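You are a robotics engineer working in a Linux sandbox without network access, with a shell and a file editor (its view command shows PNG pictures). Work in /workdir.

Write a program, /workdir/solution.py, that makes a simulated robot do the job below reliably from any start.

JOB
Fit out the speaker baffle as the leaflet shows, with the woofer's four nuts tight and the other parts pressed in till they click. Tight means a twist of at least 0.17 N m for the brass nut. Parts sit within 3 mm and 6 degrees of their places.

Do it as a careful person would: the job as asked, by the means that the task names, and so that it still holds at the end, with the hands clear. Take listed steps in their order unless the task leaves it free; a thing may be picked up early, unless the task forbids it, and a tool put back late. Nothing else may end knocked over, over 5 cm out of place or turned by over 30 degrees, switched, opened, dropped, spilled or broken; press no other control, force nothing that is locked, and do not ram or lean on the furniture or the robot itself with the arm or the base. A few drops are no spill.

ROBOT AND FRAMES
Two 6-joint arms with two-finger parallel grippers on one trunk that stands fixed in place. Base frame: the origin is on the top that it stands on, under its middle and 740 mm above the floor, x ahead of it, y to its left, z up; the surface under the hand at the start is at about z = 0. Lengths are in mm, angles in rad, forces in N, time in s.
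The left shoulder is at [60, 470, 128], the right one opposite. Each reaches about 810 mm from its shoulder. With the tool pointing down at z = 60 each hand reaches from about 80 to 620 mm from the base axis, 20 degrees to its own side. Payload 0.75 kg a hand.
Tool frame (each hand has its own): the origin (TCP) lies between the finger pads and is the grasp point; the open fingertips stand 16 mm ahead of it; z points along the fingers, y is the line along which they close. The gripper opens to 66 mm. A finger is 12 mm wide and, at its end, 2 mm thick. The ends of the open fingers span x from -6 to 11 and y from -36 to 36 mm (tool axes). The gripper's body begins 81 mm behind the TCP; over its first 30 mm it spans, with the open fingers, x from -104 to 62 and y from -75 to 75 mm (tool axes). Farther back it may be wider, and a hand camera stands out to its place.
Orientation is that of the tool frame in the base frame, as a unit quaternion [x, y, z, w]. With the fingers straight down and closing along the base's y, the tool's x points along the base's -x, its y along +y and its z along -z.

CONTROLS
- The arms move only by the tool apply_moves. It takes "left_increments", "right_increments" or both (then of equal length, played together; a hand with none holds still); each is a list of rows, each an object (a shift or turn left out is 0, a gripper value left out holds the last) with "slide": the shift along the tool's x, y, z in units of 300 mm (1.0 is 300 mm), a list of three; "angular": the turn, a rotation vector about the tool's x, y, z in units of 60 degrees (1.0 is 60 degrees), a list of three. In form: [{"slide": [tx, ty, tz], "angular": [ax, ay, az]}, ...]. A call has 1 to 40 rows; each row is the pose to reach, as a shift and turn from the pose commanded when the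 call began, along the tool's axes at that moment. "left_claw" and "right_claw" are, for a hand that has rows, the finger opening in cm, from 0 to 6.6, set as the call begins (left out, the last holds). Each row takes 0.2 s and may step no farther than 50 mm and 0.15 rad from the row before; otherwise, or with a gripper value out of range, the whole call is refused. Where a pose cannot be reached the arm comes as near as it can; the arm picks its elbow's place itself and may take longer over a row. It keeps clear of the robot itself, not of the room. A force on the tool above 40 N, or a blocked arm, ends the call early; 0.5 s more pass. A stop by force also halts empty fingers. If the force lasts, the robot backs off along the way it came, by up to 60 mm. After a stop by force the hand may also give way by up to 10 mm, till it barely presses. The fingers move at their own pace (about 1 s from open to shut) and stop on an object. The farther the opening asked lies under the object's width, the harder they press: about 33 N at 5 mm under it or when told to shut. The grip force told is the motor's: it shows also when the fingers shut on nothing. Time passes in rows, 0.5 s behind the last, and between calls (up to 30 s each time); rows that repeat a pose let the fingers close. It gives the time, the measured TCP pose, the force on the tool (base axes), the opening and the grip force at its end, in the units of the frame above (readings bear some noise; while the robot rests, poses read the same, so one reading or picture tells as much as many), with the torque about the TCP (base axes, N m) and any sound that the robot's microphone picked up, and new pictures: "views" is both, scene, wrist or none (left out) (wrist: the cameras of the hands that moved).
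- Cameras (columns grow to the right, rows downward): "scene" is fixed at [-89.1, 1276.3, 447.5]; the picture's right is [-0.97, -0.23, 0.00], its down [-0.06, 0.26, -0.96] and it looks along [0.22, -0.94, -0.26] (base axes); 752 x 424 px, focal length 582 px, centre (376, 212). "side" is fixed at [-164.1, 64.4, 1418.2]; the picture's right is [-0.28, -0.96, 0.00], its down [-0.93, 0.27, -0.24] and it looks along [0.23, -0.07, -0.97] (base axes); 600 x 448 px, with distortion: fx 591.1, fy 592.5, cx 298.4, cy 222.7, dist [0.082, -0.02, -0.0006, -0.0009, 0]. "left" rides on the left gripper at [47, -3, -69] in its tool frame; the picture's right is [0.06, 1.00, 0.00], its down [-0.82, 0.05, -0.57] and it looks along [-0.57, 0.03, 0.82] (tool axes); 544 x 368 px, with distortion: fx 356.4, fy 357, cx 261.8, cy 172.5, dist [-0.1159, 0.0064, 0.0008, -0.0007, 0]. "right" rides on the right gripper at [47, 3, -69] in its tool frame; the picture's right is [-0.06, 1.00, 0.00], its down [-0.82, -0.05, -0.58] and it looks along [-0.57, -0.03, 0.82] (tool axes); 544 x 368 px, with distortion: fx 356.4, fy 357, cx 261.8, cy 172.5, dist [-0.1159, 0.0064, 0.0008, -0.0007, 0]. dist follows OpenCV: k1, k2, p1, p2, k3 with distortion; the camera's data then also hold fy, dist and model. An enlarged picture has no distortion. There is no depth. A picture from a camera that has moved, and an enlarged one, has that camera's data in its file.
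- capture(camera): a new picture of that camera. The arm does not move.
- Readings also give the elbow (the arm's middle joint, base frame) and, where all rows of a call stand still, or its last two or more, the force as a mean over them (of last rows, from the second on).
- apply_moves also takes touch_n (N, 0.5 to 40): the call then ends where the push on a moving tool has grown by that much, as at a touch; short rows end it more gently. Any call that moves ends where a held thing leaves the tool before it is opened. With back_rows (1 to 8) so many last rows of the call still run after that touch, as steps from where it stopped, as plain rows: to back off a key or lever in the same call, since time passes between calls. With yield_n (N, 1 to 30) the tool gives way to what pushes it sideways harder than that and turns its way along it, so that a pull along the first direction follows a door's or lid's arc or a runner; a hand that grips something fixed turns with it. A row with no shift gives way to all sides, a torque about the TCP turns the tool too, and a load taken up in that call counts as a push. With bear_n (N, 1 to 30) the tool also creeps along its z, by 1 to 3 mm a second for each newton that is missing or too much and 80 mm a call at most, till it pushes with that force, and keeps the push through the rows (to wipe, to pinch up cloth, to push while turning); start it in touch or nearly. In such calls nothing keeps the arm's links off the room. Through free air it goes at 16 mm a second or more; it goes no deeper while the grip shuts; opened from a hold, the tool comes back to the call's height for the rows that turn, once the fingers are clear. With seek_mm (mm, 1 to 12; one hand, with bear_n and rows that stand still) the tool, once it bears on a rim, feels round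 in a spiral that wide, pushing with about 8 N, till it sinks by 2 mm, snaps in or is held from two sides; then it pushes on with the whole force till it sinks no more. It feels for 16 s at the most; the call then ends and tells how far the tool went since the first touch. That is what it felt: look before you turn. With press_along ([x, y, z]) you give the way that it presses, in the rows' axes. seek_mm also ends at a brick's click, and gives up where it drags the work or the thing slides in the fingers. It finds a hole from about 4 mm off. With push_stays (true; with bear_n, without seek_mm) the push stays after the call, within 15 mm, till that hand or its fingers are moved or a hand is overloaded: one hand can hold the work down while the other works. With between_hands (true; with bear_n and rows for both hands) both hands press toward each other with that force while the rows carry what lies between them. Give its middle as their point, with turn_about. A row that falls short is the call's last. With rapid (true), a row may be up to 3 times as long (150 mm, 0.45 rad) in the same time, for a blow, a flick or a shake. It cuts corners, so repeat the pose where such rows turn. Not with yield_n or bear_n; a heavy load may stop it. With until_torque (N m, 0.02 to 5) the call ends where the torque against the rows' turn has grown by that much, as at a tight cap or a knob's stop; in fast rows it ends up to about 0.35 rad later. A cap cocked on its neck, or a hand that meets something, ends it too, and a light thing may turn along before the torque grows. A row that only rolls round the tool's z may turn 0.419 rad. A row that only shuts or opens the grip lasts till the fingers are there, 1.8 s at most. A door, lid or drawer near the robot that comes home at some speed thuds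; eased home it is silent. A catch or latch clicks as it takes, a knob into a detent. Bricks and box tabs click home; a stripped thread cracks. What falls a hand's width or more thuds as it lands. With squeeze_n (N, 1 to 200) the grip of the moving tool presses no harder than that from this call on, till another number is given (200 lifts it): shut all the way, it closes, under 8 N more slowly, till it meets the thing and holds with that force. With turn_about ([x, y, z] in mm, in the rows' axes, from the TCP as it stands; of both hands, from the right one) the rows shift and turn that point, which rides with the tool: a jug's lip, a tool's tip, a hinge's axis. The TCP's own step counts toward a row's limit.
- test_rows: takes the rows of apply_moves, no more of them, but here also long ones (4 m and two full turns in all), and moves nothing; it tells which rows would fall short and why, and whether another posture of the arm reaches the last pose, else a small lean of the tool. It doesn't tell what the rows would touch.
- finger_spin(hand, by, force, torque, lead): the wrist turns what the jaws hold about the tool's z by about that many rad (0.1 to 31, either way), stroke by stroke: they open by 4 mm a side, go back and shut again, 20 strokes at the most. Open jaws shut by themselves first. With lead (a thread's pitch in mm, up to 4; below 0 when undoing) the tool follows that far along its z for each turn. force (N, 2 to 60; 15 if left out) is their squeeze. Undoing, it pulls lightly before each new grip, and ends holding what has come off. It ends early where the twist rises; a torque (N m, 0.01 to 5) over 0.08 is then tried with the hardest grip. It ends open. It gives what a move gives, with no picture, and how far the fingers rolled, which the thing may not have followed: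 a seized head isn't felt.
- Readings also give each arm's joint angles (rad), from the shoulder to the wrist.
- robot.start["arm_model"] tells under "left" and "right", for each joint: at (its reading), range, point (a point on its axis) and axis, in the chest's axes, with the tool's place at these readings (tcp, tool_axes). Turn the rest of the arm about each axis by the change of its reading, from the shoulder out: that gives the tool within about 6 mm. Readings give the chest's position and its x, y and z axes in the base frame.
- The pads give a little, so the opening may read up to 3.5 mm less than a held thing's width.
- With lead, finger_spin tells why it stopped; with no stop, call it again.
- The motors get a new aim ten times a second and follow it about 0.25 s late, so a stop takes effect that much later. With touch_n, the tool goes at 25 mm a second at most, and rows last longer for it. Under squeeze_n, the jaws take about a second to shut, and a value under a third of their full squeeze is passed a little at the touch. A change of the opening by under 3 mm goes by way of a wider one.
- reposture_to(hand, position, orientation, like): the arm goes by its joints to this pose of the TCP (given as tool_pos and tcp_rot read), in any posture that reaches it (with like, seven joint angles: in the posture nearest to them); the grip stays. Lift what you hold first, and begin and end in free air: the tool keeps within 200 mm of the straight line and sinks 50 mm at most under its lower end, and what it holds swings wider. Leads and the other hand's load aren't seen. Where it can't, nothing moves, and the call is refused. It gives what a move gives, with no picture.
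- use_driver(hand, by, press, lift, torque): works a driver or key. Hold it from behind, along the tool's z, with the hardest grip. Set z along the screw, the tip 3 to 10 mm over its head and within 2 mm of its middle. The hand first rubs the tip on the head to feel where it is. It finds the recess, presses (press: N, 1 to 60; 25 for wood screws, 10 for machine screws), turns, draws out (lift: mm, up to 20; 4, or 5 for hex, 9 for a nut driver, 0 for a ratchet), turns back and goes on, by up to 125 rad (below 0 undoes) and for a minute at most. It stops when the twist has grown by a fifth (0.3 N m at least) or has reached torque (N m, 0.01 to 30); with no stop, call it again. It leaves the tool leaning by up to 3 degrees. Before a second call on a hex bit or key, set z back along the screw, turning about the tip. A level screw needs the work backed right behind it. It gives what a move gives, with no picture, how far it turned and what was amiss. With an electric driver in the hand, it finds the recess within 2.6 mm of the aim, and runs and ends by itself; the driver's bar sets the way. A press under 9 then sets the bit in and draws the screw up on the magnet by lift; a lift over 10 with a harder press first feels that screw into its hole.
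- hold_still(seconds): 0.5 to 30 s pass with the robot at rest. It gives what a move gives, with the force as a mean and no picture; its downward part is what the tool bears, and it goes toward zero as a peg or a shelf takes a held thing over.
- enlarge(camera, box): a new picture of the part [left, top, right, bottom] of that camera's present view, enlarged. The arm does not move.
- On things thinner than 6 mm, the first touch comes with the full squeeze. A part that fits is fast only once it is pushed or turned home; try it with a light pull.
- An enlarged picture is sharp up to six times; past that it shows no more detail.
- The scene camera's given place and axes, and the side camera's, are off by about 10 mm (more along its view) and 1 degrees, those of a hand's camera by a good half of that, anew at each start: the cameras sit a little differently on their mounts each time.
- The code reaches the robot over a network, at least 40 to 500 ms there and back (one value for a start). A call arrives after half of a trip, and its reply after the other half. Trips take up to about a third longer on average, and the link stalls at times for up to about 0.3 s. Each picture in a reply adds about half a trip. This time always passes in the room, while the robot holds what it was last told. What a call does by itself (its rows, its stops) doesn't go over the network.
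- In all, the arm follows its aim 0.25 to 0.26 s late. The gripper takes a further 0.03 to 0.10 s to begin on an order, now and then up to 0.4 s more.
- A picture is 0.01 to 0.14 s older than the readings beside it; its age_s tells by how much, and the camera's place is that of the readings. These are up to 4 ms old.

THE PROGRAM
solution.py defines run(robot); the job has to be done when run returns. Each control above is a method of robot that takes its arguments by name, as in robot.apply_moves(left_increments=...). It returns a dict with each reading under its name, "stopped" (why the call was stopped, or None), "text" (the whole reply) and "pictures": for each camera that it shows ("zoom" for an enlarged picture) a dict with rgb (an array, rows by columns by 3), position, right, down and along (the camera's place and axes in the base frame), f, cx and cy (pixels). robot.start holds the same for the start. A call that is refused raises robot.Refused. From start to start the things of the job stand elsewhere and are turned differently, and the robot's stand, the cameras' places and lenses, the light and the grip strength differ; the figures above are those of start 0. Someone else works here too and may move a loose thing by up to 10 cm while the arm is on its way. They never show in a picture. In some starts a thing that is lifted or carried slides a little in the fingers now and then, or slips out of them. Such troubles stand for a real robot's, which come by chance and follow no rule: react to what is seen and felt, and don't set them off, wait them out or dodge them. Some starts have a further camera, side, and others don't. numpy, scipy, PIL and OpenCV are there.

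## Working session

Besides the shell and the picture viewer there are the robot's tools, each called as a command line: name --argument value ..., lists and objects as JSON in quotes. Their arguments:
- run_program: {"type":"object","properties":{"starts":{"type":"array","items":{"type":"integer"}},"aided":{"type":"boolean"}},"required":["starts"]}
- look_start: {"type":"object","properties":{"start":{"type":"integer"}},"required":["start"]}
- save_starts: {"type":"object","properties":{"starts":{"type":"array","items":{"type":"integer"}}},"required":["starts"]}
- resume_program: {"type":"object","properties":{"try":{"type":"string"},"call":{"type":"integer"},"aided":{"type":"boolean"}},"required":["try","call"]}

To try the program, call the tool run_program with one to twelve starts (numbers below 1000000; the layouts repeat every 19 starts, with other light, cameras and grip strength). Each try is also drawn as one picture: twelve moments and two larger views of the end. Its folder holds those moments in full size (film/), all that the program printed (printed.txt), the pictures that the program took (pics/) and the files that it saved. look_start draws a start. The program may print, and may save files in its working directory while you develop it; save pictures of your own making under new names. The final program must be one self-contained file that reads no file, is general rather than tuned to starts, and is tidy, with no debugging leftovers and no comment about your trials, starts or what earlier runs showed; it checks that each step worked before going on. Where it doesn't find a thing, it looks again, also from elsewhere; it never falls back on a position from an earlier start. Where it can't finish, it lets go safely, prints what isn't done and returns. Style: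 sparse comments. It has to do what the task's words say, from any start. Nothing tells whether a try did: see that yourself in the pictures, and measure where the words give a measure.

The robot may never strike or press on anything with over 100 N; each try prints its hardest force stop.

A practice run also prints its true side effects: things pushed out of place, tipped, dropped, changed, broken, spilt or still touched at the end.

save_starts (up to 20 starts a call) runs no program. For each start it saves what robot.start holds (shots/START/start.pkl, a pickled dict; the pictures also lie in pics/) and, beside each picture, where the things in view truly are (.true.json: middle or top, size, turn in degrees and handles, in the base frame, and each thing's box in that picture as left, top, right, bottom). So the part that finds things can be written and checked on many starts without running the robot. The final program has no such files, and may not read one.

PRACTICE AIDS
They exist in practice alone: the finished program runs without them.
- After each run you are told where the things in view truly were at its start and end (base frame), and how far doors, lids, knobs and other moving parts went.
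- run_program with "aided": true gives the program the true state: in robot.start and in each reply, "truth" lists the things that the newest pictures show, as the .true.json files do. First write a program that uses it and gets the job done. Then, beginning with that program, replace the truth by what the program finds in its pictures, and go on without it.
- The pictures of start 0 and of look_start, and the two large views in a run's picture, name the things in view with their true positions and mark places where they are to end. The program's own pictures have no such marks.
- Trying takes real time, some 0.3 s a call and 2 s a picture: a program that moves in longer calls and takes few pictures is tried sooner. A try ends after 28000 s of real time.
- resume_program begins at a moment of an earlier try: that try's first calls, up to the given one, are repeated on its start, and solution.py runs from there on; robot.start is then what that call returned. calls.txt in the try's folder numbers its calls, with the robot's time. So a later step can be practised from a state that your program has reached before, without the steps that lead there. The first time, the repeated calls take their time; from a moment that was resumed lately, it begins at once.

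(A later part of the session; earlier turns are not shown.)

```bash
cd /workdir && cat src/d_view.py
```

```text
class View:
    """A picture with its lens, its camera's pose and the pixels that the fingers cover."""

    def __init__(self, picture, pose):
        self.rgb, self.pose = picture['rgb'], pose
        self.tone = np.sqrt(self.rgb.astype(np.float32) + 4) * 16
        self.f = vec(picture['f'], picture.get('fy', picture['f']))
        self.centre = vec(picture['cx'], picture['cy']) - 0.5
        self.dist = np.array(picture.get('dist', np.zeros(5)), float)
        self.size = vec(*self.rgb.shape[1::-1])
        self.blind = np.zeros(self.rgb.shape[:2], np.uint8)

    def lens(self, local):
        xy = local[..., :2] / np.maximum(local[..., 2:], 1.0)
        x, y = xy[..., 0], xy[..., 1]
        r2 = np.minimum(x * x + y * y, 2.0)
        k1, k2, p1, p2, _ = self.dist
        gain = 1 + k1 * r2 + k2 * r2 * r2
        bent = [x * gain + 2 * p1 * x * y + p2 * (r2 + 2 * x * x), y * gain + 2 * p2 * x * y + p1 * (r2 + 2 * y * y)]
        return np.stack(bent, -1) * self.f + self.centre

    def pixels(self, points):
        return self.lens((points - self.pose.p) @ self.pose.R)

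    def rays(self, pixels):
        xy = (np.reshape(pixels, (-1, 1, 2)) - self.centre) / self.f
        xy = cv2.undistortPoints(xy, np.eye(3), self.dist)[:, 0]
        return np.c_[xy, np.ones(len(xy))] @ self.pose.R.T

    def ground(self, pixels, z):
        rays = self.rays(pixels)
        return self.pose.p + rays * ((z - self.pose.p[2]) / np.minimum(rays[:, 2:], -0.05))

    def grain(self, point):
        """Millimetres a pixel at that point."""
        return (point - self.pose.p) @ self.pose.axis / self.f[0]

    def cover(self, points):
        hull = cv2.convexHull(np.clip(self.pixels(points), -2e4, 2e4).round().astype(np.int32))
        cv2.fillConvexPoly(self.blind, hull, 1)

    def sees(self, pixels, margin=2):
        inside = ((pixels > margin) & (pixels < self.size - 1 - margin)).all(-1)
        i = np.where(inside[..., None], pixels, 0).round().astype(int)
        return inside & (self.blind[i[..., 1], i[..., 0]] == 0)

    def sample(self, image, pixels):
        pixels = pixels.astype(np.float32)
        return cv2.remap(image, pixels[..., 0], pixels[..., 1], cv2.INTER_LINEAR, borderMode=cv2.BORDER_REPLICATE)

    def colours(self, points):
        """The logarithms of red, green and blue at those of the points that are in view."""
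        pixels = self.pixels(points)
        x, y = pixels[self.sees(pixels)].round().astype(int).T
        return np.log(self.rgb[y, x] + 8.0)

    def edges(self, pieces, pose, others=()):
        """The visible edge points of rigidly joined pieces, their pixels and their directions there."""
        placed = [(shape, pose @ place) for shape, place in pieces]
        all_points, all_tangents = [], []
        for shape, place in placed:
            points, tangents = shape.outline(place.inv() @ self.pose.p)
            points, tangents = place @ points, tangents @ place.R.T
            seen = self.sees(self.pixels(points))
            for other, at in placed + list(others):
                if other is not shape or at is not place:
                    back = at.inv()
                    seen &= ~other.hides(back @ points, back @ self.pose.p, 0.7)
            all_points.append(points[seen])
            all_tangents.append(tangents[seen])
        points = np.vstack(all_points)
        pixels = self.pixels(points)
        along = self.pixels(points + 0.01 * np.vstack(all_tangents)) - pixels
        return points, pixels, along / (np.linalg.norm(along, axis=1, keepdims=True) + 1e-12)

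    def steps(self, pixels, along, span):
        """Offsets and strengths of the picture's edges across each model edge."""
        across = along[:, ::-1] * (1, -1)
        offsets = np.arange(-span - 2, span + 3)
        line = pixels[:, None] + offsets[:, None] * across[:, None]
        tones = [self.sample(self.tone, line + k * along[:, None]) for k in (-1.5, 0, 1.5)]
        tone = sum(tones) / 3
        step = np.linalg.norm(tone[:, 2:] - tone[:, :-2], axis=2) / 3.46
        askew = (np.linalg.norm(tones[2] - tones[0], axis=2)[:, 2:-2] / 5.2) ** 2
        a, b, c = step[:, :-2], step[:, 1:-1], step[:, 2:]
        peak = (b >= a) & (b > c) & self.sees(line[:, 2:-2], 1)
        where = offsets[2:-2] + 0.5 * (a - c) / np.minimum(a - 2 * b + c, -1e-6) * peak
        return across, where, peak * sum(b ** 2 / (b ** 2 + 3 * askew + soft ** 2) for soft in (2, 6)) / 2

    def fit(self, pieces, pose, spans, trust, others=(), prior=None):
        """Pulls a model's edges onto the picture's; trust is the information matrix of the prior pose."""
        prior = prior or pose
        for span in spans:
            points, pixels, along = self.edges(pieces, pose, others)
            if len(points) < 8:
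                return Fit(pose, 0.0, 0, np.zeros((6, 6)))
            across, where, power = self.steps(pixels, along, span)
            pull = np.stack([((self.pixels(points + 0.01 * e) - pixels) * across).sum(1) / 0.01 for e in np.eye(3)], 1)
            J = np.hstack([pull, np.cross(points - pose.p, pull)])
            step, off = np.zeros(6), pose.minus(prior)
            for sigma in np.geomspace(span / 2, max(span / 6, 0.6), 5):
                miss = where - (J @ step)[:, None]
                near = power * np.exp(-0.5 * (miss / sigma) ** 2)
                total = near.sum(1)
                weight = total / (total + 0.2) / (sigma ** 2 + 1)
                info = J.T @ (J * weight[:, None])
                error = (near * miss).sum(1) / (total + 1e-9)
                step += np.linalg.solve(info + trust, J.T @ (weight * error) - trust @ (off + step))
            pose = pose.nudged(step)
        hits = (power * np.exp(-0.5 * ((where - (J @ step)[:, None]) / (span / 3)) ** 2)).max(1)
        return Fit(pose, hits.mean(), len(points), info)

    def plan(self, image, centre, half, cell):
        """The image as it lies on the level plane through centre, in cells, and which of them are in view."""
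        steps = np.arange(-half, half + 1) * cell
        pixels = self.pixels(centre + np.stack(np.broadcast_arrays(steps, steps[:, None], 0), -1))
        blur = 0.4 * cell * self.f[0] / max(norm(centre - self.pose.p), 100)
        return self.sample(cv2.GaussianBlur(image, (0, 0), min(blur, 2.5)), pixels), self.sees(pixels)

    def ridges(self, centre, half, cell):
        """The doubled directions of the edges on that plane, and where it is in view."""
        tone, seen = self.plan(self.tone, centre, half, cell)
        seen = cv2.erode(seen.astype(np.uint8), np.ones((3, 3)))
        gx, gy = cv2.Sobel(tone, -1, 1, 0) / 8, cv2.Sobel(tone, -1, 0, 1) / 8
        scale = seen / ((gx * gx + gy * gy).sum(2) + 25)
        maps = np.dstack([(gy * gy - gx * gx).sum(2) * scale, -2 * (gx * gy).sum(2) * scale, seen])
        return cv2.GaussianBlur(maps.astype(np.float32), (0, 0), 0.8)

    def cast(self, points, centre):
        """Where points appear on that plane, from its centre."""
        rays = points - self.pose.p
        return (self.pose.p - centre + rays * (centre[2] - self.pose.p[2]) / np.minimum(rays[:, 2:], -20))[:, :2]

    def stencil(self, shape, pose, centre, half, cell):
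        """The counterpart of ridges for a model."""
        points, tangents = shape.outline(pose.inv() @ self.pose.p)
        a, b = self.cast(pose @ points, centre), self.cast(pose @ (points + 0.01 * tangents), centre)
        turn = 2 * np.arctan2(*(b - a).T[::-1])
        x, y = np.clip(np.round(a / cell).astype(int) + half, 0, 2 * half).T
        stencil = np.zeros((2 * half + 1, 2 * half + 1, 3), np.float32)
        np.add.at(stencil, (y, x), np.c_[np.cos(turn), np.sin(turn), np.full(len(turn), -0.15)])
        return stencil


def slide(views, kind, poses, centre, reach, cell):
    """Shifts each pose over the bench, by up to reach, to where its edges fit the views best; the best first."""
    half, w = math.ceil((kind.radius + 0.7 * kind.height) / cell), round(reach / cell)
    maps = [view.ridges(centre, half + w, cell) for view in views]
    shape = kind.shape if cell < 1 else kind.rough
    play = np.ones((3, 3) if len(views) > 1 else (1, 1))
    found = []
    for pose in poses:
        score = sum(cv2.dilate(cv2.matchTemplate(ridges, view.stencil(shape, pose, centre, half, cell), cv2.TM_CCORR), play)
                    for view, ridges in zip(views, maps))
        _, best, _, (x, y) = cv2.minMaxLoc(score)
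        found.append((best, pose.shifted(vec(x - w, y - w, 0) * cell)))
    return [pose for _, pose in sorted(found, key=lambda f: -f[0])]


Fit = namedtuple('Fit', 'pose share count info')


def trust_of(shift, turn):
    """An information matrix from the spreads of shift (mm) and turn (degrees)."""
    return np.diag(1 / np.r_[np.broadcast_to(shift, 3), np.broadcast_to(turn, 3) * DEG] ** 2)


def consensus(pose, fits, trust):
    """The pose that agrees best with several fits."""
    pull = sum(fit.info @ fit.pose.minus(pose) for fit in fits)
    return pose.nudged(np.linalg.solve(sum(fit.info for fit in fits) + trust, pull))
```

```bash
cd /workdir && cat src/e_kinds.py
```

```text
BOARD_TOP, PANEL, STUD, PLATE = 9.0, 24.0, 16.0, 11.0
CORNERS = [(-53, -53), (53, 53), (53, -53), (-53, 53)]
LETTERING = [
    [(-13.1, -2.7), (-13.1, 2.7)], [(-11.4, -1.5), (-11.4, 1.5)], [(-8.6, -1.5), (-8.6, 1.5)],
    [(-7.1, 2.7), (-5.7, -2.7), (-4.4, 2.5), (-3.1, -2.7), (-1.7, 2.7)],
    [(2.9, 2.7), (1.2, -1), (4.7, -1)], [(3.8, 0.7), (3.8, -2.7)],
    [(6.1, -2.7), (6.1, 2.5), (8.5, 2.5)], [(8, 0), (9.1, -2.7)], [(10.1, 2.5), (13.1, 2.5), (11.3, -2.7)]]
# Mixes of log red, green and blue in which a part stands out from the bench.
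BRASS, COPPER, BLUE, GREEN = (0.3, 0.7, -1), (1.6, -1.3, -0.3), (-1, 0, 1), (-1, 1.3, -0.3)
DARK, LIGHT = (-0.33, -0.33, -0.33), (0.9, 0.7, 0)


class Kind:
    """A sort of thing. Grips are (turn, width) of the jaws about its axis, tips is how high over its foot
    the fingertips stop, rests are the tilts at which it may lie, period is its turn of symmetry (None if round)."""

    def __init__(self, name, shape, grips=(), tips=0, tint=None, rests=(0,), period=None, rough=None):
        self.name, self.shape, self.tips, self.tint, self.rests, self.period = name, shape, tips, tint, rests, period
        self.grips = [(turn, grips) for turn in range(0, 360, 15)] if np.isscalar(grips) else grips
        self.height = max([rod[4] for rod in shape.rods] + [block[5] for block in shape.blocks])
        self.radius = np.hypot(*shape.points[:, :2].T).max()
        self.size = max(self.radius, self.height / 2)
        self.alone, self.rough = [(shape, Pose())], rough or shape


def lathe(*rods):
    shape = Shape()
    for rod in rods:
        shape.rod(*rod, pitch=1.5)
    return shape


def baffle_shape():
    shape = Shape().block((160, 95), 0, PANEL)
    for r, at in ((52, (-82, 0)), (17.2, (42, 60)), (21.7, (34, -12))):
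        shape.ring(r, PANEL, at, 2)
    for x, y in CORNERS:
        shape.rod(2.5, PANEL, PANEL + STUD, (x - 82, y), (), 1).ring(1.7, PANEL + STUD, (x - 82, y), 0.7)
    return shape


def woofer_shape():
    shape = Shape().block((62, 62), 0, 3, pitch=2).ring(52, 3, pitch=2)
    for at in CORNERS:
        shape.ring(3.3, 3, at, 1.5)
    shape.rod(27.3, 36, 53, pitch=2).rod(24.8, 53, 58, rims=(1,), pitch=2)
    shape.rods += [(0, 0, 46, 3, 10), (0, 0, 38, 10, 20), (0, 0, 29, 20, 35)]
    return shape


def crossover_shape():
    shape = Shape().block((27, 87), 0, PLATE, pitch=2)
    shape.rod(4.9, PLATE, 26, (0, 63.5), (1,), 1.5).rod(3.4, PLATE, 22, (0, 17.9), (1,), 1.5)
    for y, r in ((-19, 11.1), (-48, 8.2)):
        shape.rod(r + 3, PLATE, 18.1, (0, y), (1,), 2).ring(r, 18.1, (0, y), 2)
    return shape.block((23, 8.9), PLATE, 15.8, (0, -75.1), (1,), 2).frame((20.1, 6.2), 15.8, (0, -75.1), 2)


def coil_shape(r, height, bore):
    shape = lathe((r, 0, 2), (r - 1.2, 2, height - 2), (r, height - 2, height))
    return shape.ring(bore, height, pitch=1).ring(bore, 0, pitch=1)


def capacitor_shape(r, height):
    return lathe((r, 0, 9.2), (r, 9.2, height - 0.8)).ring(r - 2.1, height, pitch=1.5)


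def nut_shape():
    shape = Shape().rod(7.6, 0, 5.6, pitch=1).rod(10.85, 6.8, 16.2, rims=(0,), pitch=1).rod(10.33, 16.2, 17, rims=(1,), pitch=1)
    return shape.ring(2.85, 17, pitch=0.7).ring(3.88, 0, pitch=0.7)


def port_shape():
    return lathe((17, 0, 13.7), (20, 13.7, 16.7), (17, 16.7, 66)).ring(14.5, 66, pitch=1.5).ring(14.5, 0, pitch=1.5)


def tweeter_shape():
    return lathe((21.5, 0, 9.9), (26, 9.9, 12.8), (18.3, 12.8, 27.8), (16.9, 27.8, 31))


def resistor_shape():
    shape = Shape().block((20, 6), 0, 15, pitch=1.5)
    for stroke in LETTERING:
        for a, b in zip(stroke, stroke[1:]):
            side = np.cross(unit(vec(*b, 0) - vec(*a, 0)), UP) * 0.4
            shape.line(vec(*a, 15) + side, vec(*b, 15) + side, 2.5).line(vec(*a, 15) - side, vec(*b, 15) - side, 2.5)
    return shape


def leaflet_shape():
    shape = Shape().line((-210, 0, 0), (210, 0, 0), 5)
    shape.blocks.append((-210, 0, -60, 210, 150, 300))
    return shape.line((-210, 0, 0), (-210, 0, 100)).line((210, 0, 0), (210, 0, 100))


LEAFLET = Kind('leaflet', leaflet_shape())
BOARD = Kind('board', Shape().block((380, 125), 0, BOARD_TOP, pitch=6))
BAFFLE = Kind('baffle', baffle_shape())
WOOFER = Kind('woofer', woofer_shape(), 54.6, 37, DARK, (0,), math.pi / 2)
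NUT = Kind('brass nut', nut_shape(), 21.6, 5, BRASS, (0, 90, 180))
PORT = Kind('port tube', port_shape(), 34, 22, DARK, (0, 93, 180))
TWEETER = Kind('tweeter', tweeter_shape(), 36.6, 16, DARK, (0, 180))
CROSSOVER = Kind('crossover board', crossover_shape(), [(90, 54), (270, 54)], 3, GREEN, (0,), 2 * math.pi)
LARGE_COIL = Kind('large coil', coil_shape(21, 22, 5.1), 42, 4, COPPER, (0, 90))
SMALL_COIL = Kind('small coil', coil_shape(15, 18, 3.65), 30, 4, COPPER, (0, 90))
RESISTOR = Kind('resistor', resistor_shape(), [(0, 12), (180, 12), (90, 40), (270, 40)], 7, LIGHT,
                (0, 90, 180), math.pi, Shape().block((20, 6), 0, 15, pitch=1.5))
SMALL_CAPACITOR = Kind('small capacitor', capacitor_shape(8, 26), 16, 10, BRASS, (0, 90, 180))
LARGE_CAPACITOR = Kind('large capacitor', capacitor_shape(11, 34), 22, 11, BLUE, (0, 90, 180))

# What carries a part, its place on that, and how far above the place it meets its hole, post or stud.
Slot = namedtuple('Slot', 'kind carrier place travel')
STEPS = [
    Slot(WOOFER, BAFFLE, flat(-82, 0, PANEL), STUD),
    *[Slot(NUT, BAFFLE, flat(x - 82, y, PANEL + 7), STUD - 7) for x, y in CORNERS],
    Slot(PORT, BAFFLE, flat(42, 60, PANEL - 13.7), 13.7),
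    Slot(TWEETER, BAFFLE, flat(34, -12, PANEL - 9.9), 9.9),
    Slot(CROSSOVER, BAFFLE, flat(120, 0, PANEL), 9),
    Slot(LARGE_COIL, CROSSOVER, flat(0, 63.5, PLATE), 15),
    Slot(SMALL_COIL, CROSSOVER, flat(0, 17.9, PLATE), 11),
    Slot(RESISTOR, CROSSOVER, flat(0, -75.1, PLATE), 4.8),
    Slot(SMALL_CAPACITOR, CROSSOVER, flat(0, -48, PLATE), 7.1),
    Slot(LARGE_CAPACITOR, CROSSOVER, flat(0, -19, PLATE), 7.1),
]


class Thing:
    """A part on the bench; seat is its pose on the baffle once it is fitted."""

    def __init__(self, kind, pose):
        self.kind, self.pose, self.seat = kind, pose, None

    @property
    def middle(self):
        return self.pose @ (UP * self.kind.height / 2)

    def bounds(self, margin):
        points = self.pose @ self.kind.shape.points
        return np.array(list(itertools.product(*zip(points.min(0) - margin, points.max(0) + margin))))
```

```bash
cd /workdir && cat src/f_arm.py
```

```text
TIP, OPEN = 15.7, 66.0
DOWN = np.diag([-1.0, 1.0, -1.0])
HOUSING = [(x, y, z) for x, z in ((-106, -95), (-118, -118), (-85, -105), (-60, -112), (-85, -140)) for y in (-24, 0, 24)]
BODY = np.array(HOUSING + [(x, y, z) for x, z in ((50, -72), (62, -85), (50, -98)) for y in (-12, 12)]
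                + [(x, y, z) for x in (-35, 0, 28) for y in (-75, -40, 0, 40, 75) for z in (-81, -105)], float)


class Setback(Exception):
    """A step went wrong and is to be tried anew."""


def aim(yaw, lean=0.0):
    """A tool orientation: a lean above zero lifts the camera's side."""
    return spin(UP * yaw) @ DOWN @ spin(EY * lean)


def finger_points(opening, side, depths, margin=0.0):
    return np.array([(x, side * y, TIP + margin - d) for d in depths
                     for x in (-1 - 0.37 * d - margin, 3, 8.8 + 0.2 * d + margin)
                     for y in (opening / 2 + 0.06 * d - margin, opening / 2 + 1.9 + 0.44 * d + margin)])


@functools.cache
def gripper_points(opening):
    depths = (0, 4, 9, 15, 22, 30, 40, 52, 65)
    return np.vstack([finger_points(opening, -1, depths), finger_points(opening, 1, depths), BODY])


def finger_shape(opening):
    shape = Shape()
    for side in (-1, 1):
        y = opening / 2 - 0.1
        near, far, outer = vec(8.8, y, TIP), vec(-1, y, TIP), vec(8.8, y + 1.9, TIP)
        for a, b in ((near, far), (far, far + vec(-13, 3.5, -35)), (outer, outer + vec(4.4, 9.7, -22))):
            shape.line((a + (b - a) * 0.1) * (1, side, 1), (a + (b - a) * 0.9) * (1, side, 1), 1.2)
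    return shape


class Arm:
    """Moves one arm by its true, calibrated tool pose."""

    SLACK = vec(3.2, 14, 8, 2.2, 4.5, 3.2) * 1e-3
    # Errors: base shift (3), joint offsets (6), sag of elbow and wrist, camera shift (3) and turn (3).
    TYPICAL = np.r_[np.zeros(9), 0.1 * DEG, 0.15 * DEG, np.zeros(6)]
    SPREAD = np.r_[1, 1, 1.5, vec(1, 0.5, 0.6, 2, 2, 2.5, 0.08, 0.25) * DEG, 5, 5, 6, np.full(3, 0.4 * DEG)]

    def __init__(self, robot, side):
        self.robot, self.side = robot, side
        self.linkage = Linkage(robot.start['arm_model'][side], vec(*robot.start['chest position']))
        self.errors, self.prior, self.trust = self.TYPICAL.copy(), self.TYPICAL.copy(), np.diag(self.SPREAD ** -2)
        self.lag, self.load, self.held, self.claw = np.zeros(6), None, None, OPEN
        self.read(robot.start)
        self.lens = picture = robot.start['pictures'][side]
        axes = Rotation.from_matrix(np.column_stack([picture['right'], picture['down'], picture['along']]))
        self.mount = self.linkage.forward(self.q).inv() @ Pose(axes.as_matrix(), picture['position'])

    def read(self, reply):
        self.q = np.array(reply[self.side + '_joint angles'])[Linkage.JOINTS] * self.linkage.signs
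        finer = self.linkage.inverse(Pose(self.linkage.forward(self.q).R, reply[self.side + '_tool_pos']))
        if finer is not None and np.abs(finer - self.q).max() < 0.01:
            self.q = finer
        self.force = np.array(reply[self.side + '_contact_force'])
        self.opening = reply[self.side + '_grip_width']

    def bend(self, q, errors):
        elbow, wrist, axes, tool = self.linkage.links(q)
        hand = (wrist + tool.p) / 2
        moments = [np.cross(0.4 * (wrist - elbow) + hand - elbow, -UP), np.cross(hand - wrist, -UP)]
        torques = 9.81e-3 * vec(0, 0, moments[0] @ axes[2], moments[1] @ axes[3], moments[1] @ axes[4], 0)
        return errors[3:9] + torques * errors[[9, 9, 9, 10, 10, 10]]

    def tool_at(self, q, errors=None):
        errors = self.errors if errors is None else errors
        return self.linkage.forward(q + self.bend(q, errors)).shifted(errors[:3])

    def camera_at(self, q, errors=None):
        errors = self.errors if errors is None else errors
        return self.tool_at(q, errors) @ self.mount.nudged(errors[11:])

    @property
    def tool(self):
        return self.tool_at(self.q)

    @property
    def eye(self):
        return self.mount.nudged(self.errors[11:])

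    def solve(self, tool, margin=0.0):
        q = self.linkage.inverse(tool.shifted(-self.errors[:3]), margin)
        return None if q is None else q - self.bend(q, self.errors)

    def reaches(self, tool):
        """Whether the arm gets there with some play left, and clear of itself."""
        tool = tool.shifted(-self.errors[:3])
        q = self.linkage.inverse(tool, 0.1)
        if q is None or q[4] < 0.25 or q[2] - self.linkage.crank < 0.25 or abs(q[3]) > 1.5:
            return False
        elbow, wrist, _, _ = self.linkage.links(q)
        points = tool @ BODY
        for a, b in ((self.linkage.shoulder, elbow), (elbow, wrist)):
            nearest = a + np.outer(np.clip((points - a) @ (b - a) / norm(b - a) ** 2, 0, 1), b - a)
            if np.linalg.norm(points - nearest, axis=1).min() < 55:
                return False
        return True

    def call(self, control, **args):
        reply = getattr(self.robot, control)(**args)
        self.read(reply)
        return reply

    def rows(self, rows, claw=None, **args):
        args[self.side + '_increments'] = [{'slide': (row.p / 300).tolist(), 'angular': (rotvec_of(row.R) / (60 * DEG)).tolist()}
                                           for row in rows]
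        if claw is not None:
            self.claw = min(claw, OPEN)
            args[self.side + '_claw'] = self.claw / 10
        return self.call('apply_moves', **args)

    def play(self, path, rest=0, touching=False, **args):
        """Runs through joint readings, leading each joint by its dead band."""
        start, q, lag = self.q, self.q, self.lag
        back, rows = self.linkage.forward(q + lag).inv(), []
        for goal in path:
            moves = np.abs(goal - q) > 0.0008
            lag, q = np.where(moves, np.sign(goal - q) * self.SLACK, lag), np.where(moves, goal, q)
            rows.append(back @ self.linkage.forward(q + lag))
        reply = self.rows(rows + rows[-1:] * rest, **args)
        self.lag = q + lag - self.q
        if reply['stopped']:
            self.lag = np.zeros(6)
        elif not touching:
            self.lag = np.where(np.abs(self.q - start) > 0.0025, lag, np.clip(self.lag, -self.SLACK, self.SLACK))
        return reply

    def joints(self, tool):
        q = self.solve(tool)
        if q is None:
            raise Setback('the %s hand cannot reach there' % self.side)
        return q

    def route(self, start, goal, stride):
        """Joint readings along a straight line."""
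        step = goal.minus(start)
        n = math.ceil(max(norm(step[:3]) / stride, norm(step[3:]) / 0.1, 1))
        return [self.joints(start.nudged(step * i / n)) for i in range(1, n + 1)]

    def follow(self, path, rest=1, **args):
        steps = []
        for a, b in zip([self.q] + path, path):
            step = self.linkage.forward(b).minus(self.linkage.forward(a))
            n = math.ceil(max(norm(step[:3]) / 40, norm(step[3:]) / 0.125, 1))
            steps += [a + (b - a) * i / n for i in range(1, n + 1)]
        for i in range(0, len(steps), 36):
            reply = self.play(steps[i:i + 36], rest if i + 36 >= len(steps) else 0, **args)
            if reply['stopped']:
                raise Setback('the %s hand was stopped: %s' % (self.side, reply['stopped']))

    def line(self, goal, stride=20, **args):
        self.follow(self.route(self.tool, goal, stride), **args)

    def settle(self, goal, within=1.2):
        for _ in range(4):
            miss = goal.minus(self.tool)
            if norm(miss[:3] * (1, 1, 0.5)) < within and norm(miss[3:]) < 0.012:
                return
            self.line(goal, 8)

    def lowest(self, tool):
        points = gripper_points(OPEN)
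        if self.load:
            points = np.vstack([points, self.held @ self.load.kind.shape.points[::3]])
        return (tool @ points)[:, 2].min()

    def raised(self, tool, level):
        """The pose lifted to clear that level, and drawn in as far as the reach asks."""
        tool = tool.shifted(UP * max(0, level - self.lowest(tool)))
        inward = unit((self.linkage.shoulder - tool.p) * (1, 1, 0))
        for pull in range(0, 120, 5):
            q = self.solve(tool.shifted(inward * pull))
            if q is not None and q[2] - self.linkage.crank > 0.15:
                return tool.shifted(inward * pull)
        return tool

    def travel(self, goal, level, **args):
        """Rises, crosses at that level and comes down."""
        start = self.tool
        if norm(goal.minus(start)[:2]) < 25 and norm(goal.minus(start)[3:]) < 0.2:
            return self.line(goal, **args)
        a, b = self.raised(start, level), self.raised(goal, level)
        path = self.route(start, a, 25) if a.p[2] > start.p[2] + 1 else []
        qa, qb = self.joints(a), self.joints(b)
        way = [self.tool_at(qa + (qb - qa) * s) for s in np.linspace(0, 1, 11)]
        n = math.ceil(10 * max(max(norm(v.p - u.p) / 38, norm(v.minus(u)[3:]) / 0.12) for u, v in zip(way, way[1:])))
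        for s in np.arange(1, n + 1) / n:
            q = qa + (qb - qa) * s
            higher = self.solve(self.raised(self.tool_at(q), level))
            path.append(q if higher is None else higher)
        self.follow(path + (self.route(b, goal, 22) if b.p[2] > goal.p[2] + 1 else []), **args)

    def roll(self, by, stride, claw=None, wait=0, **args):
        """Turns the last joint alone."""
        n = math.ceil(abs(by) / stride)
        return self.rows([Pose()] * wait + [Pose(spin(UP * by * i / n)) for i in range(1, n + 1)], claw, **args)

    def press(self, force, seconds):
        reply = self.rows([Pose()] * round(seconds * 5), bear_n=force, press_along=(-UP @ self.linkage.forward(self.q).R).tolist())
        self.lag = np.zeros(6)
        return reply

    def grip(self, opening):
        return self.rows([Pose()], opening)

    def view(self, picture, q=None, opening=None):
        q = self.q if q is None else q
        view = View(picture, self.camera_at(q))
        for side in (-1, 1):
            view.cover(self.tool_at(q) @ finger_points(opening or self.opening, side, np.arange(0, 65, 8), 0.8))
        trace(self, view, q)
        return view

    def look(self, points=None):
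        """A new picture, enlarged to the given points."""
        if points is not None:
            whole = View(self.lens, self.camera_at(self.q))
            pixels = np.clip(whole.pixels(points), 0, whole.size)
            size = whole.size * np.clip((np.ptp(pixels, axis=0) / whole.size).max(), 0.2, 1)
            if size[0] < 0.7 * whole.size[0]:
                corner = np.clip((pixels.min(0) + pixels.max(0) - size) / 2, 0, whole.size - size)
                reply = self.robot.enlarge(camera=self.side, box=np.r_[corner, corner + size].round().astype(int).tolist())
                return self.view(reply['pictures']['zoom'])
        return self.view(self.robot.capture(camera=self.side)['pictures'][self.side])

    def viewpoint(self, point, R, distance, rise=6 * DEG):
        """The tool pose from which the camera sees the point a little above the fingers."""
        return Pose(R, point - R @ (self.eye @ (vec(0, -math.sin(rise), math.cos(rise)) * distance)))

    def find_fingers(self, pictures):
        """Tells from the open fingers' outline how the camera sits."""
        view = View(dict(self.lens, rgb=np.mean([p['rgb'] for p in pictures], axis=0)), self.mount)
        shape = finger_shape(OPEN)
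        shade = cv2.GaussianBlur(np.log(view.rgb.max(2).astype(np.float32) + 8), (0, 0), 2)
        shifts = np.array(list(itertools.product(np.arange(-15, 16, 1.5), np.arange(-12, 13, 1.5), np.arange(-18, 19, 2))))
        pixels = view.pixels(shape.points)
        across = (view.pixels(shape.points + shape.tangents) - pixels)[:, ::-1] * (1, -1)
        middles = view.pixels(vec(3, 36, TIP - 10) * np.c_[np.ones(len(pixels)), np.sign(shape.points[:, 1]), np.ones(len(pixels))])
        across *= 4 * np.sign(((pixels - middles) * across).sum(1, keepdims=True)) / np.linalg.norm(across, axis=1, keepdims=True)
        pixels = view.pixels(shape.points + shifts[:, None])
        contrast = np.clip(view.sample(shade, pixels + across) - view.sample(shade, pixels - across), -1, 0.7).mean(1)
        trust = trust_of(self.SPREAD[11:14], self.SPREAD[14:] / DEG)
        fit = view.fit([(shape, Pose())], Pose(p=shifts[contrast.argmax()]), (8, 5, 3, 3), trust, prior=Pose())
        lever = np.eye(6)
        lever[:3, 3:] = np.cross(self.mount.p, np.eye(3)).T
        self.prior[11:] = self.errors[11:] = (fit.pose.inv() @ self.mount).minus(self.mount)
        self.trust[11:, 11:] = trust + lever.T @ np.linalg.inv(np.linalg.inv(fit.info + trust) + np.linalg.inv(trust_of(0.4, 0.3))) @ lever


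Sight = namedtuple('Sight', 'arm q seen weight')


def sight_of(arm, q, view, fit):
    """A measure of the baffle's pose relative to the camera, for the calibration."""
    spread = np.linalg.inv(fit.info + trust_of(50, 20)) * 2 + np.linalg.inv(trust_of(0.5, 0.1))
    return Sight(arm, q, view.pose.inv() @ fit.pose, np.linalg.cholesky(np.linalg.inv(spread)).T)


def calibrate(arms, sights, guess):
    """Finds the arms' errors from sights of the resting baffle, and its pose."""
    roots = [np.linalg.cholesky(arm.trust).T for arm in arms]

    def misfit(x):
        errors = dict(zip(arms, x[3:].reshape(len(arms), -1)))
        place = flat(x[0], x[1], BOARD_TOP, x[2])
        return np.concatenate([root @ (errors[arm] - arm.prior) for arm, root in zip(arms, roots)]
                              + [s.weight @ (s.arm.camera_at(s.q, errors[s.arm]) @ s.seen).minus(place) for s in sights])

    x = np.concatenate([guess.p[:2], [guess.yaw]] + [arm.errors for arm in arms])
    scale = np.concatenate([[5, 5, 0.02]] + [Arm.SPREAD] * len(arms))
    for loss in ('linear', 'soft_l1'):
        x = optimize.least_squares(misfit, x, x_scale=scale, loss=loss, f_scale=2, max_nfev=12).x
    for arm, errors in zip(arms, x[3:].reshape(len(arms), -1)):
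        arm.errors = errors
    return flat(x[0], x[1], BOARD_TOP, x[2])
```

```bash
cd /workdir && cat src/g_bench.py src/h_plan.py
```

```text
COMPASS = np.array([(math.cos(a), math.sin(a), 0) for a in np.arange(12) * math.pi / 6] + [(0, 0, 0)])


def attitudes(kind):
    """The orientations in which a part comes to rest."""
    step = min(15 * DEG, 5 / kind.size)
    for tilt in kind.rests:
        turns = [0] if tilt % 180 == 0 and not kind.period else np.arange(0, math.pi / 2 if kind is WOOFER else 2 * math.pi, step)
        yield from (spin(UP * turn) @ spin(EX * tilt * DEG) for turn in turns)


def resting(kind, R, x, y, ground):
    """The pose with that orientation whose middle lies over x, y."""
    middle = R[:, 2] * kind.height / 2
    return Pose(R, (x - middle[0], y - middle[1], ground - (kind.shape.points @ R[2]).min()))


def untwisted(kind, pose):
    """The same pose of a round part, with its y axis level."""
    if kind.period:
        return pose
    return Pose(spin(UP * math.atan2(pose.axis[1], pose.axis[0])) @ spin(EY * pose.tilt), pose.p)


class Bench:
    """What is known of the things on the bench."""

    def __init__(self, arms):
        self.parts, self.board, self.baffle, self.leaflet = [], None, None, None
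        self.fixtures, self.tubs = Shape().rod(55, 0, 400, (-10, 0)), Shape()
        for arm in arms:
            self.fixtures.rod(100, 0, 9, arm.linkage.shoulder[:2]).rod(65, 0, 170, arm.linkage.shoulder[:2])
        for x in (-493, 493):
            self.tubs.block((92, 168), 0, 84, (x, 205)).block((80, 115), 84, 165, (x, 235))

    @property
    def things(self):
        return self.parts + [thing for thing in (self.baffle, self.board) if thing]

    @property
    def fitted(self):
        return [part for part in self.parts if part.seat]

    def loose(self, kind):
        return [part for part in self.parts if part.kind is kind and not part.seat]

    def carrier(self, slot):
        return next(thing for thing in self.fitted + [self.baffle] if thing.kind is slot.carrier)

    def move_baffle(self, pose):
        self.baffle.pose = pose
        for part in self.fitted:
            part.pose = pose @ part.seat

    def around(self, point, reach, skip=()):
        return [thing for thing in self.things
                if thing not in skip and norm((thing.middle - point)[:2]) < thing.kind.radius + reach]

    def screens(self, point, skip):
        return [(thing.kind.shape, thing.pose) for thing in self.around(point, 200, [self.board, *skip])]

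    def ground(self, point):
        """The height of the surface under a point."""
        for thing, half, top in ((self.baffle, (160, 95), BOARD_TOP + PANEL), (self.board, (380, 125), BOARD_TOP)):
            if thing and (np.abs(thing.pose.inv() @ point)[:2] < half).all():
                return top
        return 0.0

    def grounds(self, point, reach):
        return {self.ground(point + step * reach) for step in COMPASS}

    def lay_board(self, pose):
        """Until it is seen, the leaflet is taken to stand close behind the board."""
        self.board = Thing(BOARD, pose)
        self.leaflet = Thing(LEAFLET, pose @ Pose(spin(EX * -30 * DEG), (0, 150, 2)))

    def leeway(self, points):
        """Each point's gap from the walls, the tubs and the leaflet."""
        if not self.board:
            return np.min([570 - np.abs(points[:, 1]), 430 + 0.57 * points[:, 2] - points[:, 0], points[:, 2] - 150], axis=0)
        local = self.board.pose.inv() @ points
        return np.min([750 - np.abs(local[:, 0]), self.tubs.distance(local),
                       LEAFLET.shape.distance(self.leaflet.pose.inv() @ points) - 3], axis=0)

    def room(self, points, skip=None):
        """The least gap between these points and anything else."""
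        gaps = [points[:, 2].min(), self.fixtures.distance(points).min(), self.leeway(points).min()]
        for thing in self.around(points[0], 170, [skip]):
            gaps.append(thing.kind.shape.distance(thing.pose.inv() @ points).min())
        return min(gaps)

    def clearance(self, arm, tool, opening=OPEN, skip=None):
        """The room that the hand has in that pose; below zero where it cannot be there."""
        if not arm.reaches(tool) or self.leeway(arm.linkage.links(arm.solve(tool))[0][None])[0] < 10:
            return -1
        return self.room(tool @ gripper_points(min(opening, OPEN)), skip)

    def holds(self, points):
        """At which of these places a part may lie."""
        points = points * (1, 1, 0) + UP * 12
        x, y, _ = (self.board.pose.inv() @ points).T
        return (np.abs(x) < 600) & (y < 290) & (points[:, 0] > -40) & (self.leeway(points) > 4) & (self.fixtures.distance(points) > 8)

    def area(self, cell):
        grid = self.board.pose @ np.array(list(itertools.product(np.arange(-560, 561, cell), np.arange(-360, 241, cell), [12.0])))
        return grid[self.holds(grid)]

    def spots(self, thing):
        """Free, flat places where a part can be set down."""
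        size = thing.kind.size
        for x, y, _ in self.area(20):
            grounds = self.grounds(vec(x, y, 0), size + 12)
            if grounds in ({0.0}, {BOARD_TOP}) and x > 90:
                spot = vec(x, y, min(grounds))
                if self.room(spot + COMPASS * (size + 25) + UP * 12, thing) > 2:
                    yield spot


Plan = namedtuple('Plan', 'cost arm grasp width goal final')
LEANS = (0, -12, 12, -24, 24, -40, 40, -50, 50, -65, 65, -90, 90, -128, 128, -140, 140, 180)


class Planner:
    """Chooses the arm and grasp for a part, and whether it goes straight to its slot or is first set down."""

    def __init__(self, bench, arms):
        self.bench, self.arms, self.failed = bench, arms, []

    def effort(self, arm, tool, opening, skip):
        if tool.axis[2] > -0.45 or not arm.reaches(tool.shifted(UP * 30 - tool.axis * 30)):
            return math.inf
        room = self.bench.clearance(arm, tool, opening, skip)
        if room < 0.5:
            return math.inf
        q, points = arm.solve(tool), tool @ gripper_points(min(opening, OPEN))
        repeats = sum(norm(tool.minus(other) * (1, 1, 1, 60, 60, 60)) < 25 for other in self.failed)
        overhang = max(0, self.bench.behind(points).max() + 15) / 60
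        return 3 / min(room, 8) + overhang + 0.2 * abs(q[5]) + 0.3 * abs(q[3]) + 0.3 / q[2] + 1.5 * repeats

    def grasp(self, thing, turn, lean):
        """The tool's pose in the part's frame."""
        kind, R = thing.kind, aim(turn * DEG, lean * DEG)
        if abs(lean) <= 24:
            bite = min(kind.height - kind.tips - abs(lean) * 0.1, 24) / 2
            return Pose(R, UP * (kind.tips + abs(lean) * 0.1 + bite) - R @ vec(2, 0, TIP - bite))
        grasp = Pose(R, UP * (kind.height * 1.2 + kind.tips) / 2.2 - R @ vec(3, 0, TIP - min(kind.height * 0.35, 9)))
        lowest = (thing.pose @ grasp @ finger_points(0, 1, [0]))[:, 2].min()
        return grasp.shifted(thing.pose.R[2] * max(0, thing.bounds(0)[:, 2].min() + 2 - lowest))

    def picks(self, thing):
        """The best pick of each family that leads to the same choice of placings."""
        best = {}
        for (turn, width), lean in itertools.product(thing.kind.grips, LEANS):
            grasp = self.grasp(thing, turn, lean)
            tool = thing.pose @ grasp
            if abs(tool.R[2, 1]) > (0.55 if abs(lean) <= 24 else 0.12) or (width == 12 and abs(lean) > 12):
                continue
            for arm in self.arms:
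                cost = self.effort(arm, tool, width + 14, thing) + min(abs(lean), 36) / 15 + (width == 40)
                family = arm, lean, round(turn % ((thing.kind.period or DEG) / DEG))
                if cost < best.get(family, (math.inf,))[0]:
                    best[family] = cost, arm, grasp, width, lean
        return sorted(best.values(), key=lambda pick: pick[0])

    def placing(self, pick, thing, poses, final):
        cost, arm, grasp, width, _ = pick
        return min((Plan(cost + self.effort(arm, pose @ grasp, width + 8, thing), arm, grasp, width, goal, final)
                    for pose, goal in poses), key=lambda plan: plan.cost)

    def plan(self, thing, slot):
        kind, carrier = thing.kind, self.bench.carrier(slot)
        self.bench.margin = max(30, self.bench.behind(thing.bounds(6)).max())
        picks = self.picks(thing)
        turns = np.arange(0, 2 * math.pi - 0.01, kind.period or 15 * DEG)
        places = [(carrier.pose @ place, place) for place in (slot.place @ flat(0, 0, 0, turn) for turn in turns)]
        direct = [self.placing(pick, thing, places, True) for pick in picks if abs(pick[4]) <= (0 if kind is NUT else 24)]
        if direct and min(plan.cost for plan in direct) < math.inf:
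            return min(direct, key=lambda plan: plan.cost)
        return self.relay(thing, picks, places)

    def relay(self, thing, picks, places):
        """Stands the part up, or else lays it down, within reach of an arm that can fit it."""
        kind = thing.kind
        ease = {arm: min(self.placing((0, arm, self.grasp(thing, turn, lean), width, lean), thing, places, True).cost + abs(lean)
                         for turn, width in kind.grips[:2] for lean in (0, -12, 12)) for arm in self.arms}
        finisher = min(ease, key=ease.get)
        target = places[0][0].p
        spots = [spot for spot in self.bench.spots(thing)
                 if 220 < norm((spot - finisher.linkage.shoulder)[:2]) < 545]
        spots.sort(key=lambda spot: norm(spot - thing.middle) + 0.7 * norm(spot - target) + 2 * max(0, spot[0] - target[0] + 60))
        for standing in (True, False):
            plans = []
            for pick in [pick for pick in picks if (abs(pick[4]) <= 50) == standing][:4]:
                _, arm, grasp, _, lean = pick
                tipped = np.eye(3) if standing else spin(grasp.R[:, 1] * -np.sign(lean) * math.pi / 2)
                near = [spot for spot in spots if norm((spot - arm.linkage.shoulder)[:2]) < 560]
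                for rank, spot in enumerate(near[:120:8]):
                    poses = [resting(kind, spin(UP * yaw) @ tipped, *spot) for yaw in np.arange(12) * 30 * DEG]
                    if not standing:
                        poses = [pose for pose in poses if self.raisable(arm, thing, pose)]
                    if poses:
                        plan = self.placing(pick, thing, zip(poses, poses), False)
                        plans.append(plan._replace(cost=plan.cost + 0.1 * rank))
                        if plan.cost < pick[0] + 1.3:
                            break
            if plans and min(plan.cost for plan in plans) < math.inf:
                return min(plans, key=lambda plan: plan.cost)
        return None

    def raisable(self, arm, thing, pose):
        """Whether a part laid down like this can be stood up from there."""
        laid = Thing(thing.kind, untwisted(thing.kind, pose))
        for turn, width in thing.kind.grips:
            tool = laid.pose @ self.grasp(laid, turn, -50)
            if abs(tool.R[2, 1]) < 0.12 and self.effort(arm, tool, width + 14, thing) < 3.5:
                return True
        return False
```

```bash
cd /workdir && cat src/i_hands.py src/j_scout.py
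```

```text
Shot = namedtuple('Shot', 'arm q picture')


class Hands:
    """Brings one hand at a time over the bench, to work or to look."""

    def __init__(self, arms, bench):
        self.arms, self.bench, self.out = arms, bench, list(arms)

    def park(self, arm):
        home = arm.linkage.shoulder * (1, 0.93, 0) + (210, 0, 250)
        arm.travel(Pose(aim(0, 20 * DEG), home), 165, claw=OPEN)
        self.out.remove(arm)

    def go(self, arm, goal, **args):
        for other in [other for other in self.out if other is not arm]:
            self.park(other)
        self.out = [arm]
        level = self.bench.level(arm.tool.p, goal.p, arm.load) if self.bench.parts else 165
        arm.travel(goal, level, rest=2, **args)

    def shoot(self, arm, tools):
        """Takes a picture from each pose, the nearest first."""
        tools, shots = list(tools), []
        while tools:
            tool = min(tools, key=lambda tool: np.abs((arm.solve(tool) - arm.q) * (1.5, 1, 1, 1, 1, 1)).max())
            tools.remove(tool)
            self.go(arm, tool, claw=OPEN)
            shots.append(Shot(arm, arm.q, arm.robot.capture(camera=arm.side)['pictures'][arm.side]))
        return shots

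    def stations(self, arm, heights):
        """Poses from which the hand's camera looks down on the bench."""
        for heading, radius, roll, lean, z in itertools.product(
                np.arange(-135, 136, 15) * DEG, range(140, 541, 80), (0, 90, -90, 150, -150), (10, 28), heights):
            R = aim(heading + roll * DEG, lean * DEG)
            eye = arm.linkage.shoulder * (1, 1, 0) + (radius * math.cos(heading), radius * math.sin(heading), z)
            tool = Pose(R, eye - R @ arm.eye.p)
            if eye[0] > 60 and self.bench.clearance(arm, tool) > 25:
                yield tool

    def coverage(self, points, times, heights):
        """For each arm, poses that together show each point so many times."""
        choices, seen, ease = [], [], []
        for arm in self.arms:
            view = arm.view(arm.lens, opening=OPEN)
            view.blind = cv2.dilate(view.blind, np.ones((41, 41)))
            for tool in self.stations(arm, heights):
                view.pose = tool @ arm.eye
                rays = view.pose.p - points
                choices.append((arm, tool))
                seen.append(view.sees(view.pixels(points), 22) & (np.hypot(*rays[:, :2].T) < 0.8 * rays[:, 2]))
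                ease.append(1 / (1 + 0.25 * abs(arm.solve(tool)[5])))
        seen, ease, need = np.array(seen, np.float32), np.array(ease), np.full(len(points), float(times))
        chosen = {arm: [] for arm in self.arms}
        while (gain := seen @ need ** 2 * ease).max() > 0.012 * len(points):
            arm, tool = choices[gain.argmax()]
            chosen[arm].append(tool)
            need = np.maximum(need - seen[gain.argmax()], 0)
            ease *= [other is not arm or norm(pose.minus(tool) * (1, 1, 1, 60, 60, 60)) > 70 for other, pose in choices]
        return chosen

    def circle(self, arm, point):
        """Four poses that show the point from postures as unlike as can be."""
        tools = [arm.viewpoint(point, aim(yaw * DEG, lean * DEG), distance)
                 for yaw, lean, distance in itertools.product(range(0, 360, 30), (-25, -5, 15, 35), (240, 320, 400))]
        postures = [(tool, arm.solve(tool)) for tool in tools if arm.lowest(tool) > 125 and self.bench.clearance(arm, tool) > 30]
        postures = sorted([p for p in postures if abs(p[1][5]) < 2.2], key=lambda p: norm(p[0].p - point))[:60]
        chosen = sorted(postures, key=lambda p: norm(p[1] - arm.q))[:1]
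        for _ in range(3 if chosen else 0):
            chosen.append(max(postures, key=lambda p: min(norm((p[1] - q) * (2, 2, 2, 1, 1, 0.5)) for _, q in chosen)))
        return [tool for tool, _ in chosen]

    def outlook(self, arm, thing, like=None, slant=20 * DEG):
        """The best pose for a close look at a part; like is the orientation to keep near."""
        distance = 125 + 1.5 * max(thing.kind.radius, thing.kind.height / 2)
        choices = [aim(yaw * DEG, lean * DEG) for yaw, lean in itertools.product(range(-180, 180, 20), range(-36, 37, 12))]
        found = []
        for R, far in itertools.product(choices + ([] if like is None else [like]), (0, 70)):
            tool = arm.viewpoint(thing.middle, R, distance + far, 12 * DEG)
            steep = angle_between(tool @ arm.eye.p - thing.middle, UP)
            if steep < 50 * DEG and arm.reaches(tool):
                turn = abs(arm.solve(tool)[5]) * 0.2 if like is None else norm(rotvec_of(R @ like.T)) * 0.5
                found.append((abs(steep - slant) + turn + far / 100, tool))
        return next((tool for _, tool in sorted(found, key=lambda f: f[0]) if self.bench.clearance(arm, tool) > 12), None)


def distinct(poses, count):
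    """The first few poses that are turned unlike each other."""
    chosen = []
    for pose in poses:
        if len(chosen) < count and all(norm(pose.minus(other)[3:]) > 0.3 for other in chosen):
            chosen.append(pose)
    return chosen


class Mosaic:
    """Views of the bench laid over each other, without the things that are known."""

    CELL, HALF = 3, 210

    def __init__(self, views, bench):
        self.views, self.centre = views, bench.board.pose.p + UP * 22
        steps = np.arange(-self.HALF, self.HALF + 1) * self.CELL
        self.grid = self.centre + np.stack(np.broadcast_arrays(steps, steps[:, None], 0), -1)
        self.allowed = bench.holds(self.grid.reshape(-1, 3)).reshape(self.grid.shape[:2])
        self.plans = []
        for view in views:
            colours, seen = view.plan(np.log(view.rgb.astype(np.float32) + 12), self.centre, self.HALF, self.CELL)
            slant = np.linalg.norm((self.grid - view.pose.p)[..., :2], axis=2) / (view.pose.p[2] - 22)
            self.plans.append((colours, (seen & (slant < 1.2)).astype(np.uint8), np.exp(-2 * slant ** 2).astype(np.float32)))
        for x, y, r, z0, z1 in bench.fixtures.rods:
            self.hide(np.vstack([vec(x, y, z) + COMPASS * (r + 5) for z in (z0, min(z1, 170))]))

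    def hide(self, points):
        for view, (_, seen, _) in zip(self.views, self.plans):
            hull = cv2.convexHull((view.cast(points, self.centre) / self.CELL + self.HALF).round().astype(np.int32))
            cv2.fillConvexPoly(seen, hull, 0)
            cv2.polylines(seen, [hull], True, 0, 2)

    def leads(self, kind):
        """Places that show something of that kind's colour and size, and how strongly; the likeliest first."""
        span = min(2 * kind.size, 130 if kind is WOOFER else 56) / self.CELL
        window, total, weights = np.ones((round(span * 1.2) + 3,) * 2), 0, 0.15
        for colours, seen, weight in self.plans:
            tint = np.where(seen, colours @ np.float32(kind.tint), 9)
            total += np.minimum(tint - cv2.morphologyEx(tint, cv2.MORPH_OPEN, window), 0.9) * seen * weight
            weights += seen * weight
        score = cv2.GaussianBlur(total / weights, (0, 0), span / 4) * self.allowed
        peaks = np.argwhere((score == cv2.dilate(score, np.ones((round(span * 0.8) | 1,) * 2))) & (score > 0.03))
        return sorted(((self.grid[y, x], score[y, x]) for y, x in peaks), key=lambda lead: -lead[1])


class Scout:
    """Finds the things on the bench with the hands' cameras."""

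    FACE = np.array([(x, y, PANEL) for x in range(-150, 151, 20) for y in range(-85, 86, 17) if math.hypot(x + 82, y) > 56])

    def __init__(self, hands):
        self.hands, self.arms, self.bench = hands, hands.arms, hands.bench

    def spot_baffle(self, view, near=None):
        """The baffle's pose as this view shows it, or None."""
        centre = (near @ (UP * PANEL)) if near else view.ground(view.centre - (0, 50), BOARD_TOP + PANEL)[0]
        yaws = near.yaw + np.arange(-9, 10, 3) * DEG if near else np.arange(0, 360, 4) * DEG
        poses = slide([view], BAFFLE, [flat(*centre[:2], BOARD_TOP, yaw) for yaw in yaws], centre, 120 if near else 260, 4)
        fits = [view.fit(BAFFLE.alone, pose, (16, 10, 6, 4, 3), trust_of(25, 4)) for pose in poses[:4]]
        fit = max(fits, key=lambda f: (f.share - 0.3) * f.count)
        red, green, blue = view.colours(fit.pose @ self.FACE).T
        tan = (red - blue > 0.4) & (red > green) & (red - green < 0.55)
        return fit if fit.share > 0.55 and fit.count > 160 and tan.sum() > max(15, len(tan) / 2) else None

    def find_baffle(self):
        shots = [Shot(arm, arm.q, arm.lens) for arm in self.arms]
        strip = np.array(list(itertools.product(range(160, 441, 20), range(-400, 401, 20), [BOARD_TOP + PANEL])))
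        for heights in ((380, 330), (300,), ()):
            fits = [fit for arm, q, picture in shots if (fit := self.spot_baffle(arm.view(picture, q)))]
            if fits:
                pose = max(fits, key=lambda f: (f.share - 0.3) * f.count).pose
                self.bench.baffle = Thing(BAFFLE, flat(*pose.p[:2], BOARD_TOP, pose.yaw))
                self.bench.lay_board(flat(*pose.p[:2], 0, -math.pi / 2))
                return
            if heights:
                shots = [shot for arm, tools in self.hands.coverage(strip, 1, heights).items() for shot in self.hands.shoot(arm, tools)]
        raise Setback('the baffle was not found')

    def place_of(self, thing, views, reach):
        """The pose of the board or the leaflet, from a guess."""
        poses = [thing.pose.nudged(vec(0, 0, 0, 0, 0, turn * DEG)) for turn in np.arange(-12, 12.1, 1.5)]
        pose = slide(views, thing.kind, poses, thing.pose.p + UP * 6, reach, 4)[0]
        others = [(BAFFLE.shape, self.bench.baffle.pose)]
        for spans in ((10, 6), (5, 4)):
            fits = [view.fit(thing.kind.alone, pose, spans, trust_of((4, 4, 1), (0.1, 0.1, 0.5)), others) for view in views]
            pose = consensus(pose, fits, trust_of((5, 5, 0.001), (0.001, 0.001, 1)))
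        log(thing.kind.name, pose.p, pose.yaw / DEG, sum(fit.share * fit.count for fit in fits) / sum(fit.count for fit in fits))
        return pose if sum((fit.share - 0.45) * fit.count for fit in fits) > 0 else thing.pose

    def match(self, views, kind, point):
        """The part of that kind that best explains the views near a point, and how well."""
        cage = point + COMPASS * (kind.size * 0.7 + 8)
        views = sorted(views, key=lambda view: norm((view.pose.p - point) * (1.6, 1.6, 1)) / (view.sees(view.pixels(cage)).mean() + 0.01) ** 2)
        views = [view for view in views[:3] if view.sees(view.pixels(cage)).mean() > 0.6]
        if not views:
            return None, 0
        poses = [resting(kind, R, *point[:2], self.bench.ground(point)) for R in attitudes(kind)]
        poses = slide(views, kind, poses, poses[0] @ (UP * kind.height / 2), 14 + kind.size / 2, 1.5 if kind.size < 40 else 2.5)
        best, others = (None, 0, -math.inf), self.bench.screens(point, [])
        for pose in distinct(poses, 3):
            fits = [view.fit([(kind.rough, Pose())], pose, (6, 4, 3), trust_of(4, 4), others) for view in views]
            share = sum(fit.share * fit.count for fit in fits) / max(sum(fit.count for fit in fits), 1)
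            if (merit := sum((fit.share - 0.4) * fit.count for fit in fits)) > best[2]:
                best = Thing(kind, consensus(pose, fits, trust_of((9, 9, 0.5), (0.3, 0.3, 5)))), share, merit
        return best[:2]

    def survey(self):
        """Calibrates the arms on the baffle and gives views of the whole bench."""
        self.find_baffle()
        baffle, shots, sights = self.bench.baffle, [], []
        for arm, tools in self.hands.coverage(self.bench.area(20), 2, (380, 320)).items():
            own = self.hands.shoot(arm, tools + self.hands.circle(arm, baffle.pose @ vec(-10, 0, PANEL)))
            arm.find_fingers([shot.picture for shot in own] + [arm.lens])
            for _, q, picture in own:
                view = arm.view(picture, q)
                if view.sees(view.pixels(baffle.pose @ self.FACE)).mean() > 0.35 and (fit := self.spot_baffle(view, baffle.pose)):
                    sights.append(sight_of(arm, q, view, fit))
            shots += own
        log('sights', [s.arm.side[0] for s in sights], 'shots', [s.arm.side[0] for s in shots])
        baffle.pose = calibrate(self.arms, sights, baffle.pose)
        views = [arm.view(picture, q) for arm, q, picture in shots]
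        self.bench.lay_board(self.place_of(self.bench.board, views, 140))
        self.bench.leaflet.pose = self.place_of(self.bench.leaflet, views, 80)
        return views
```

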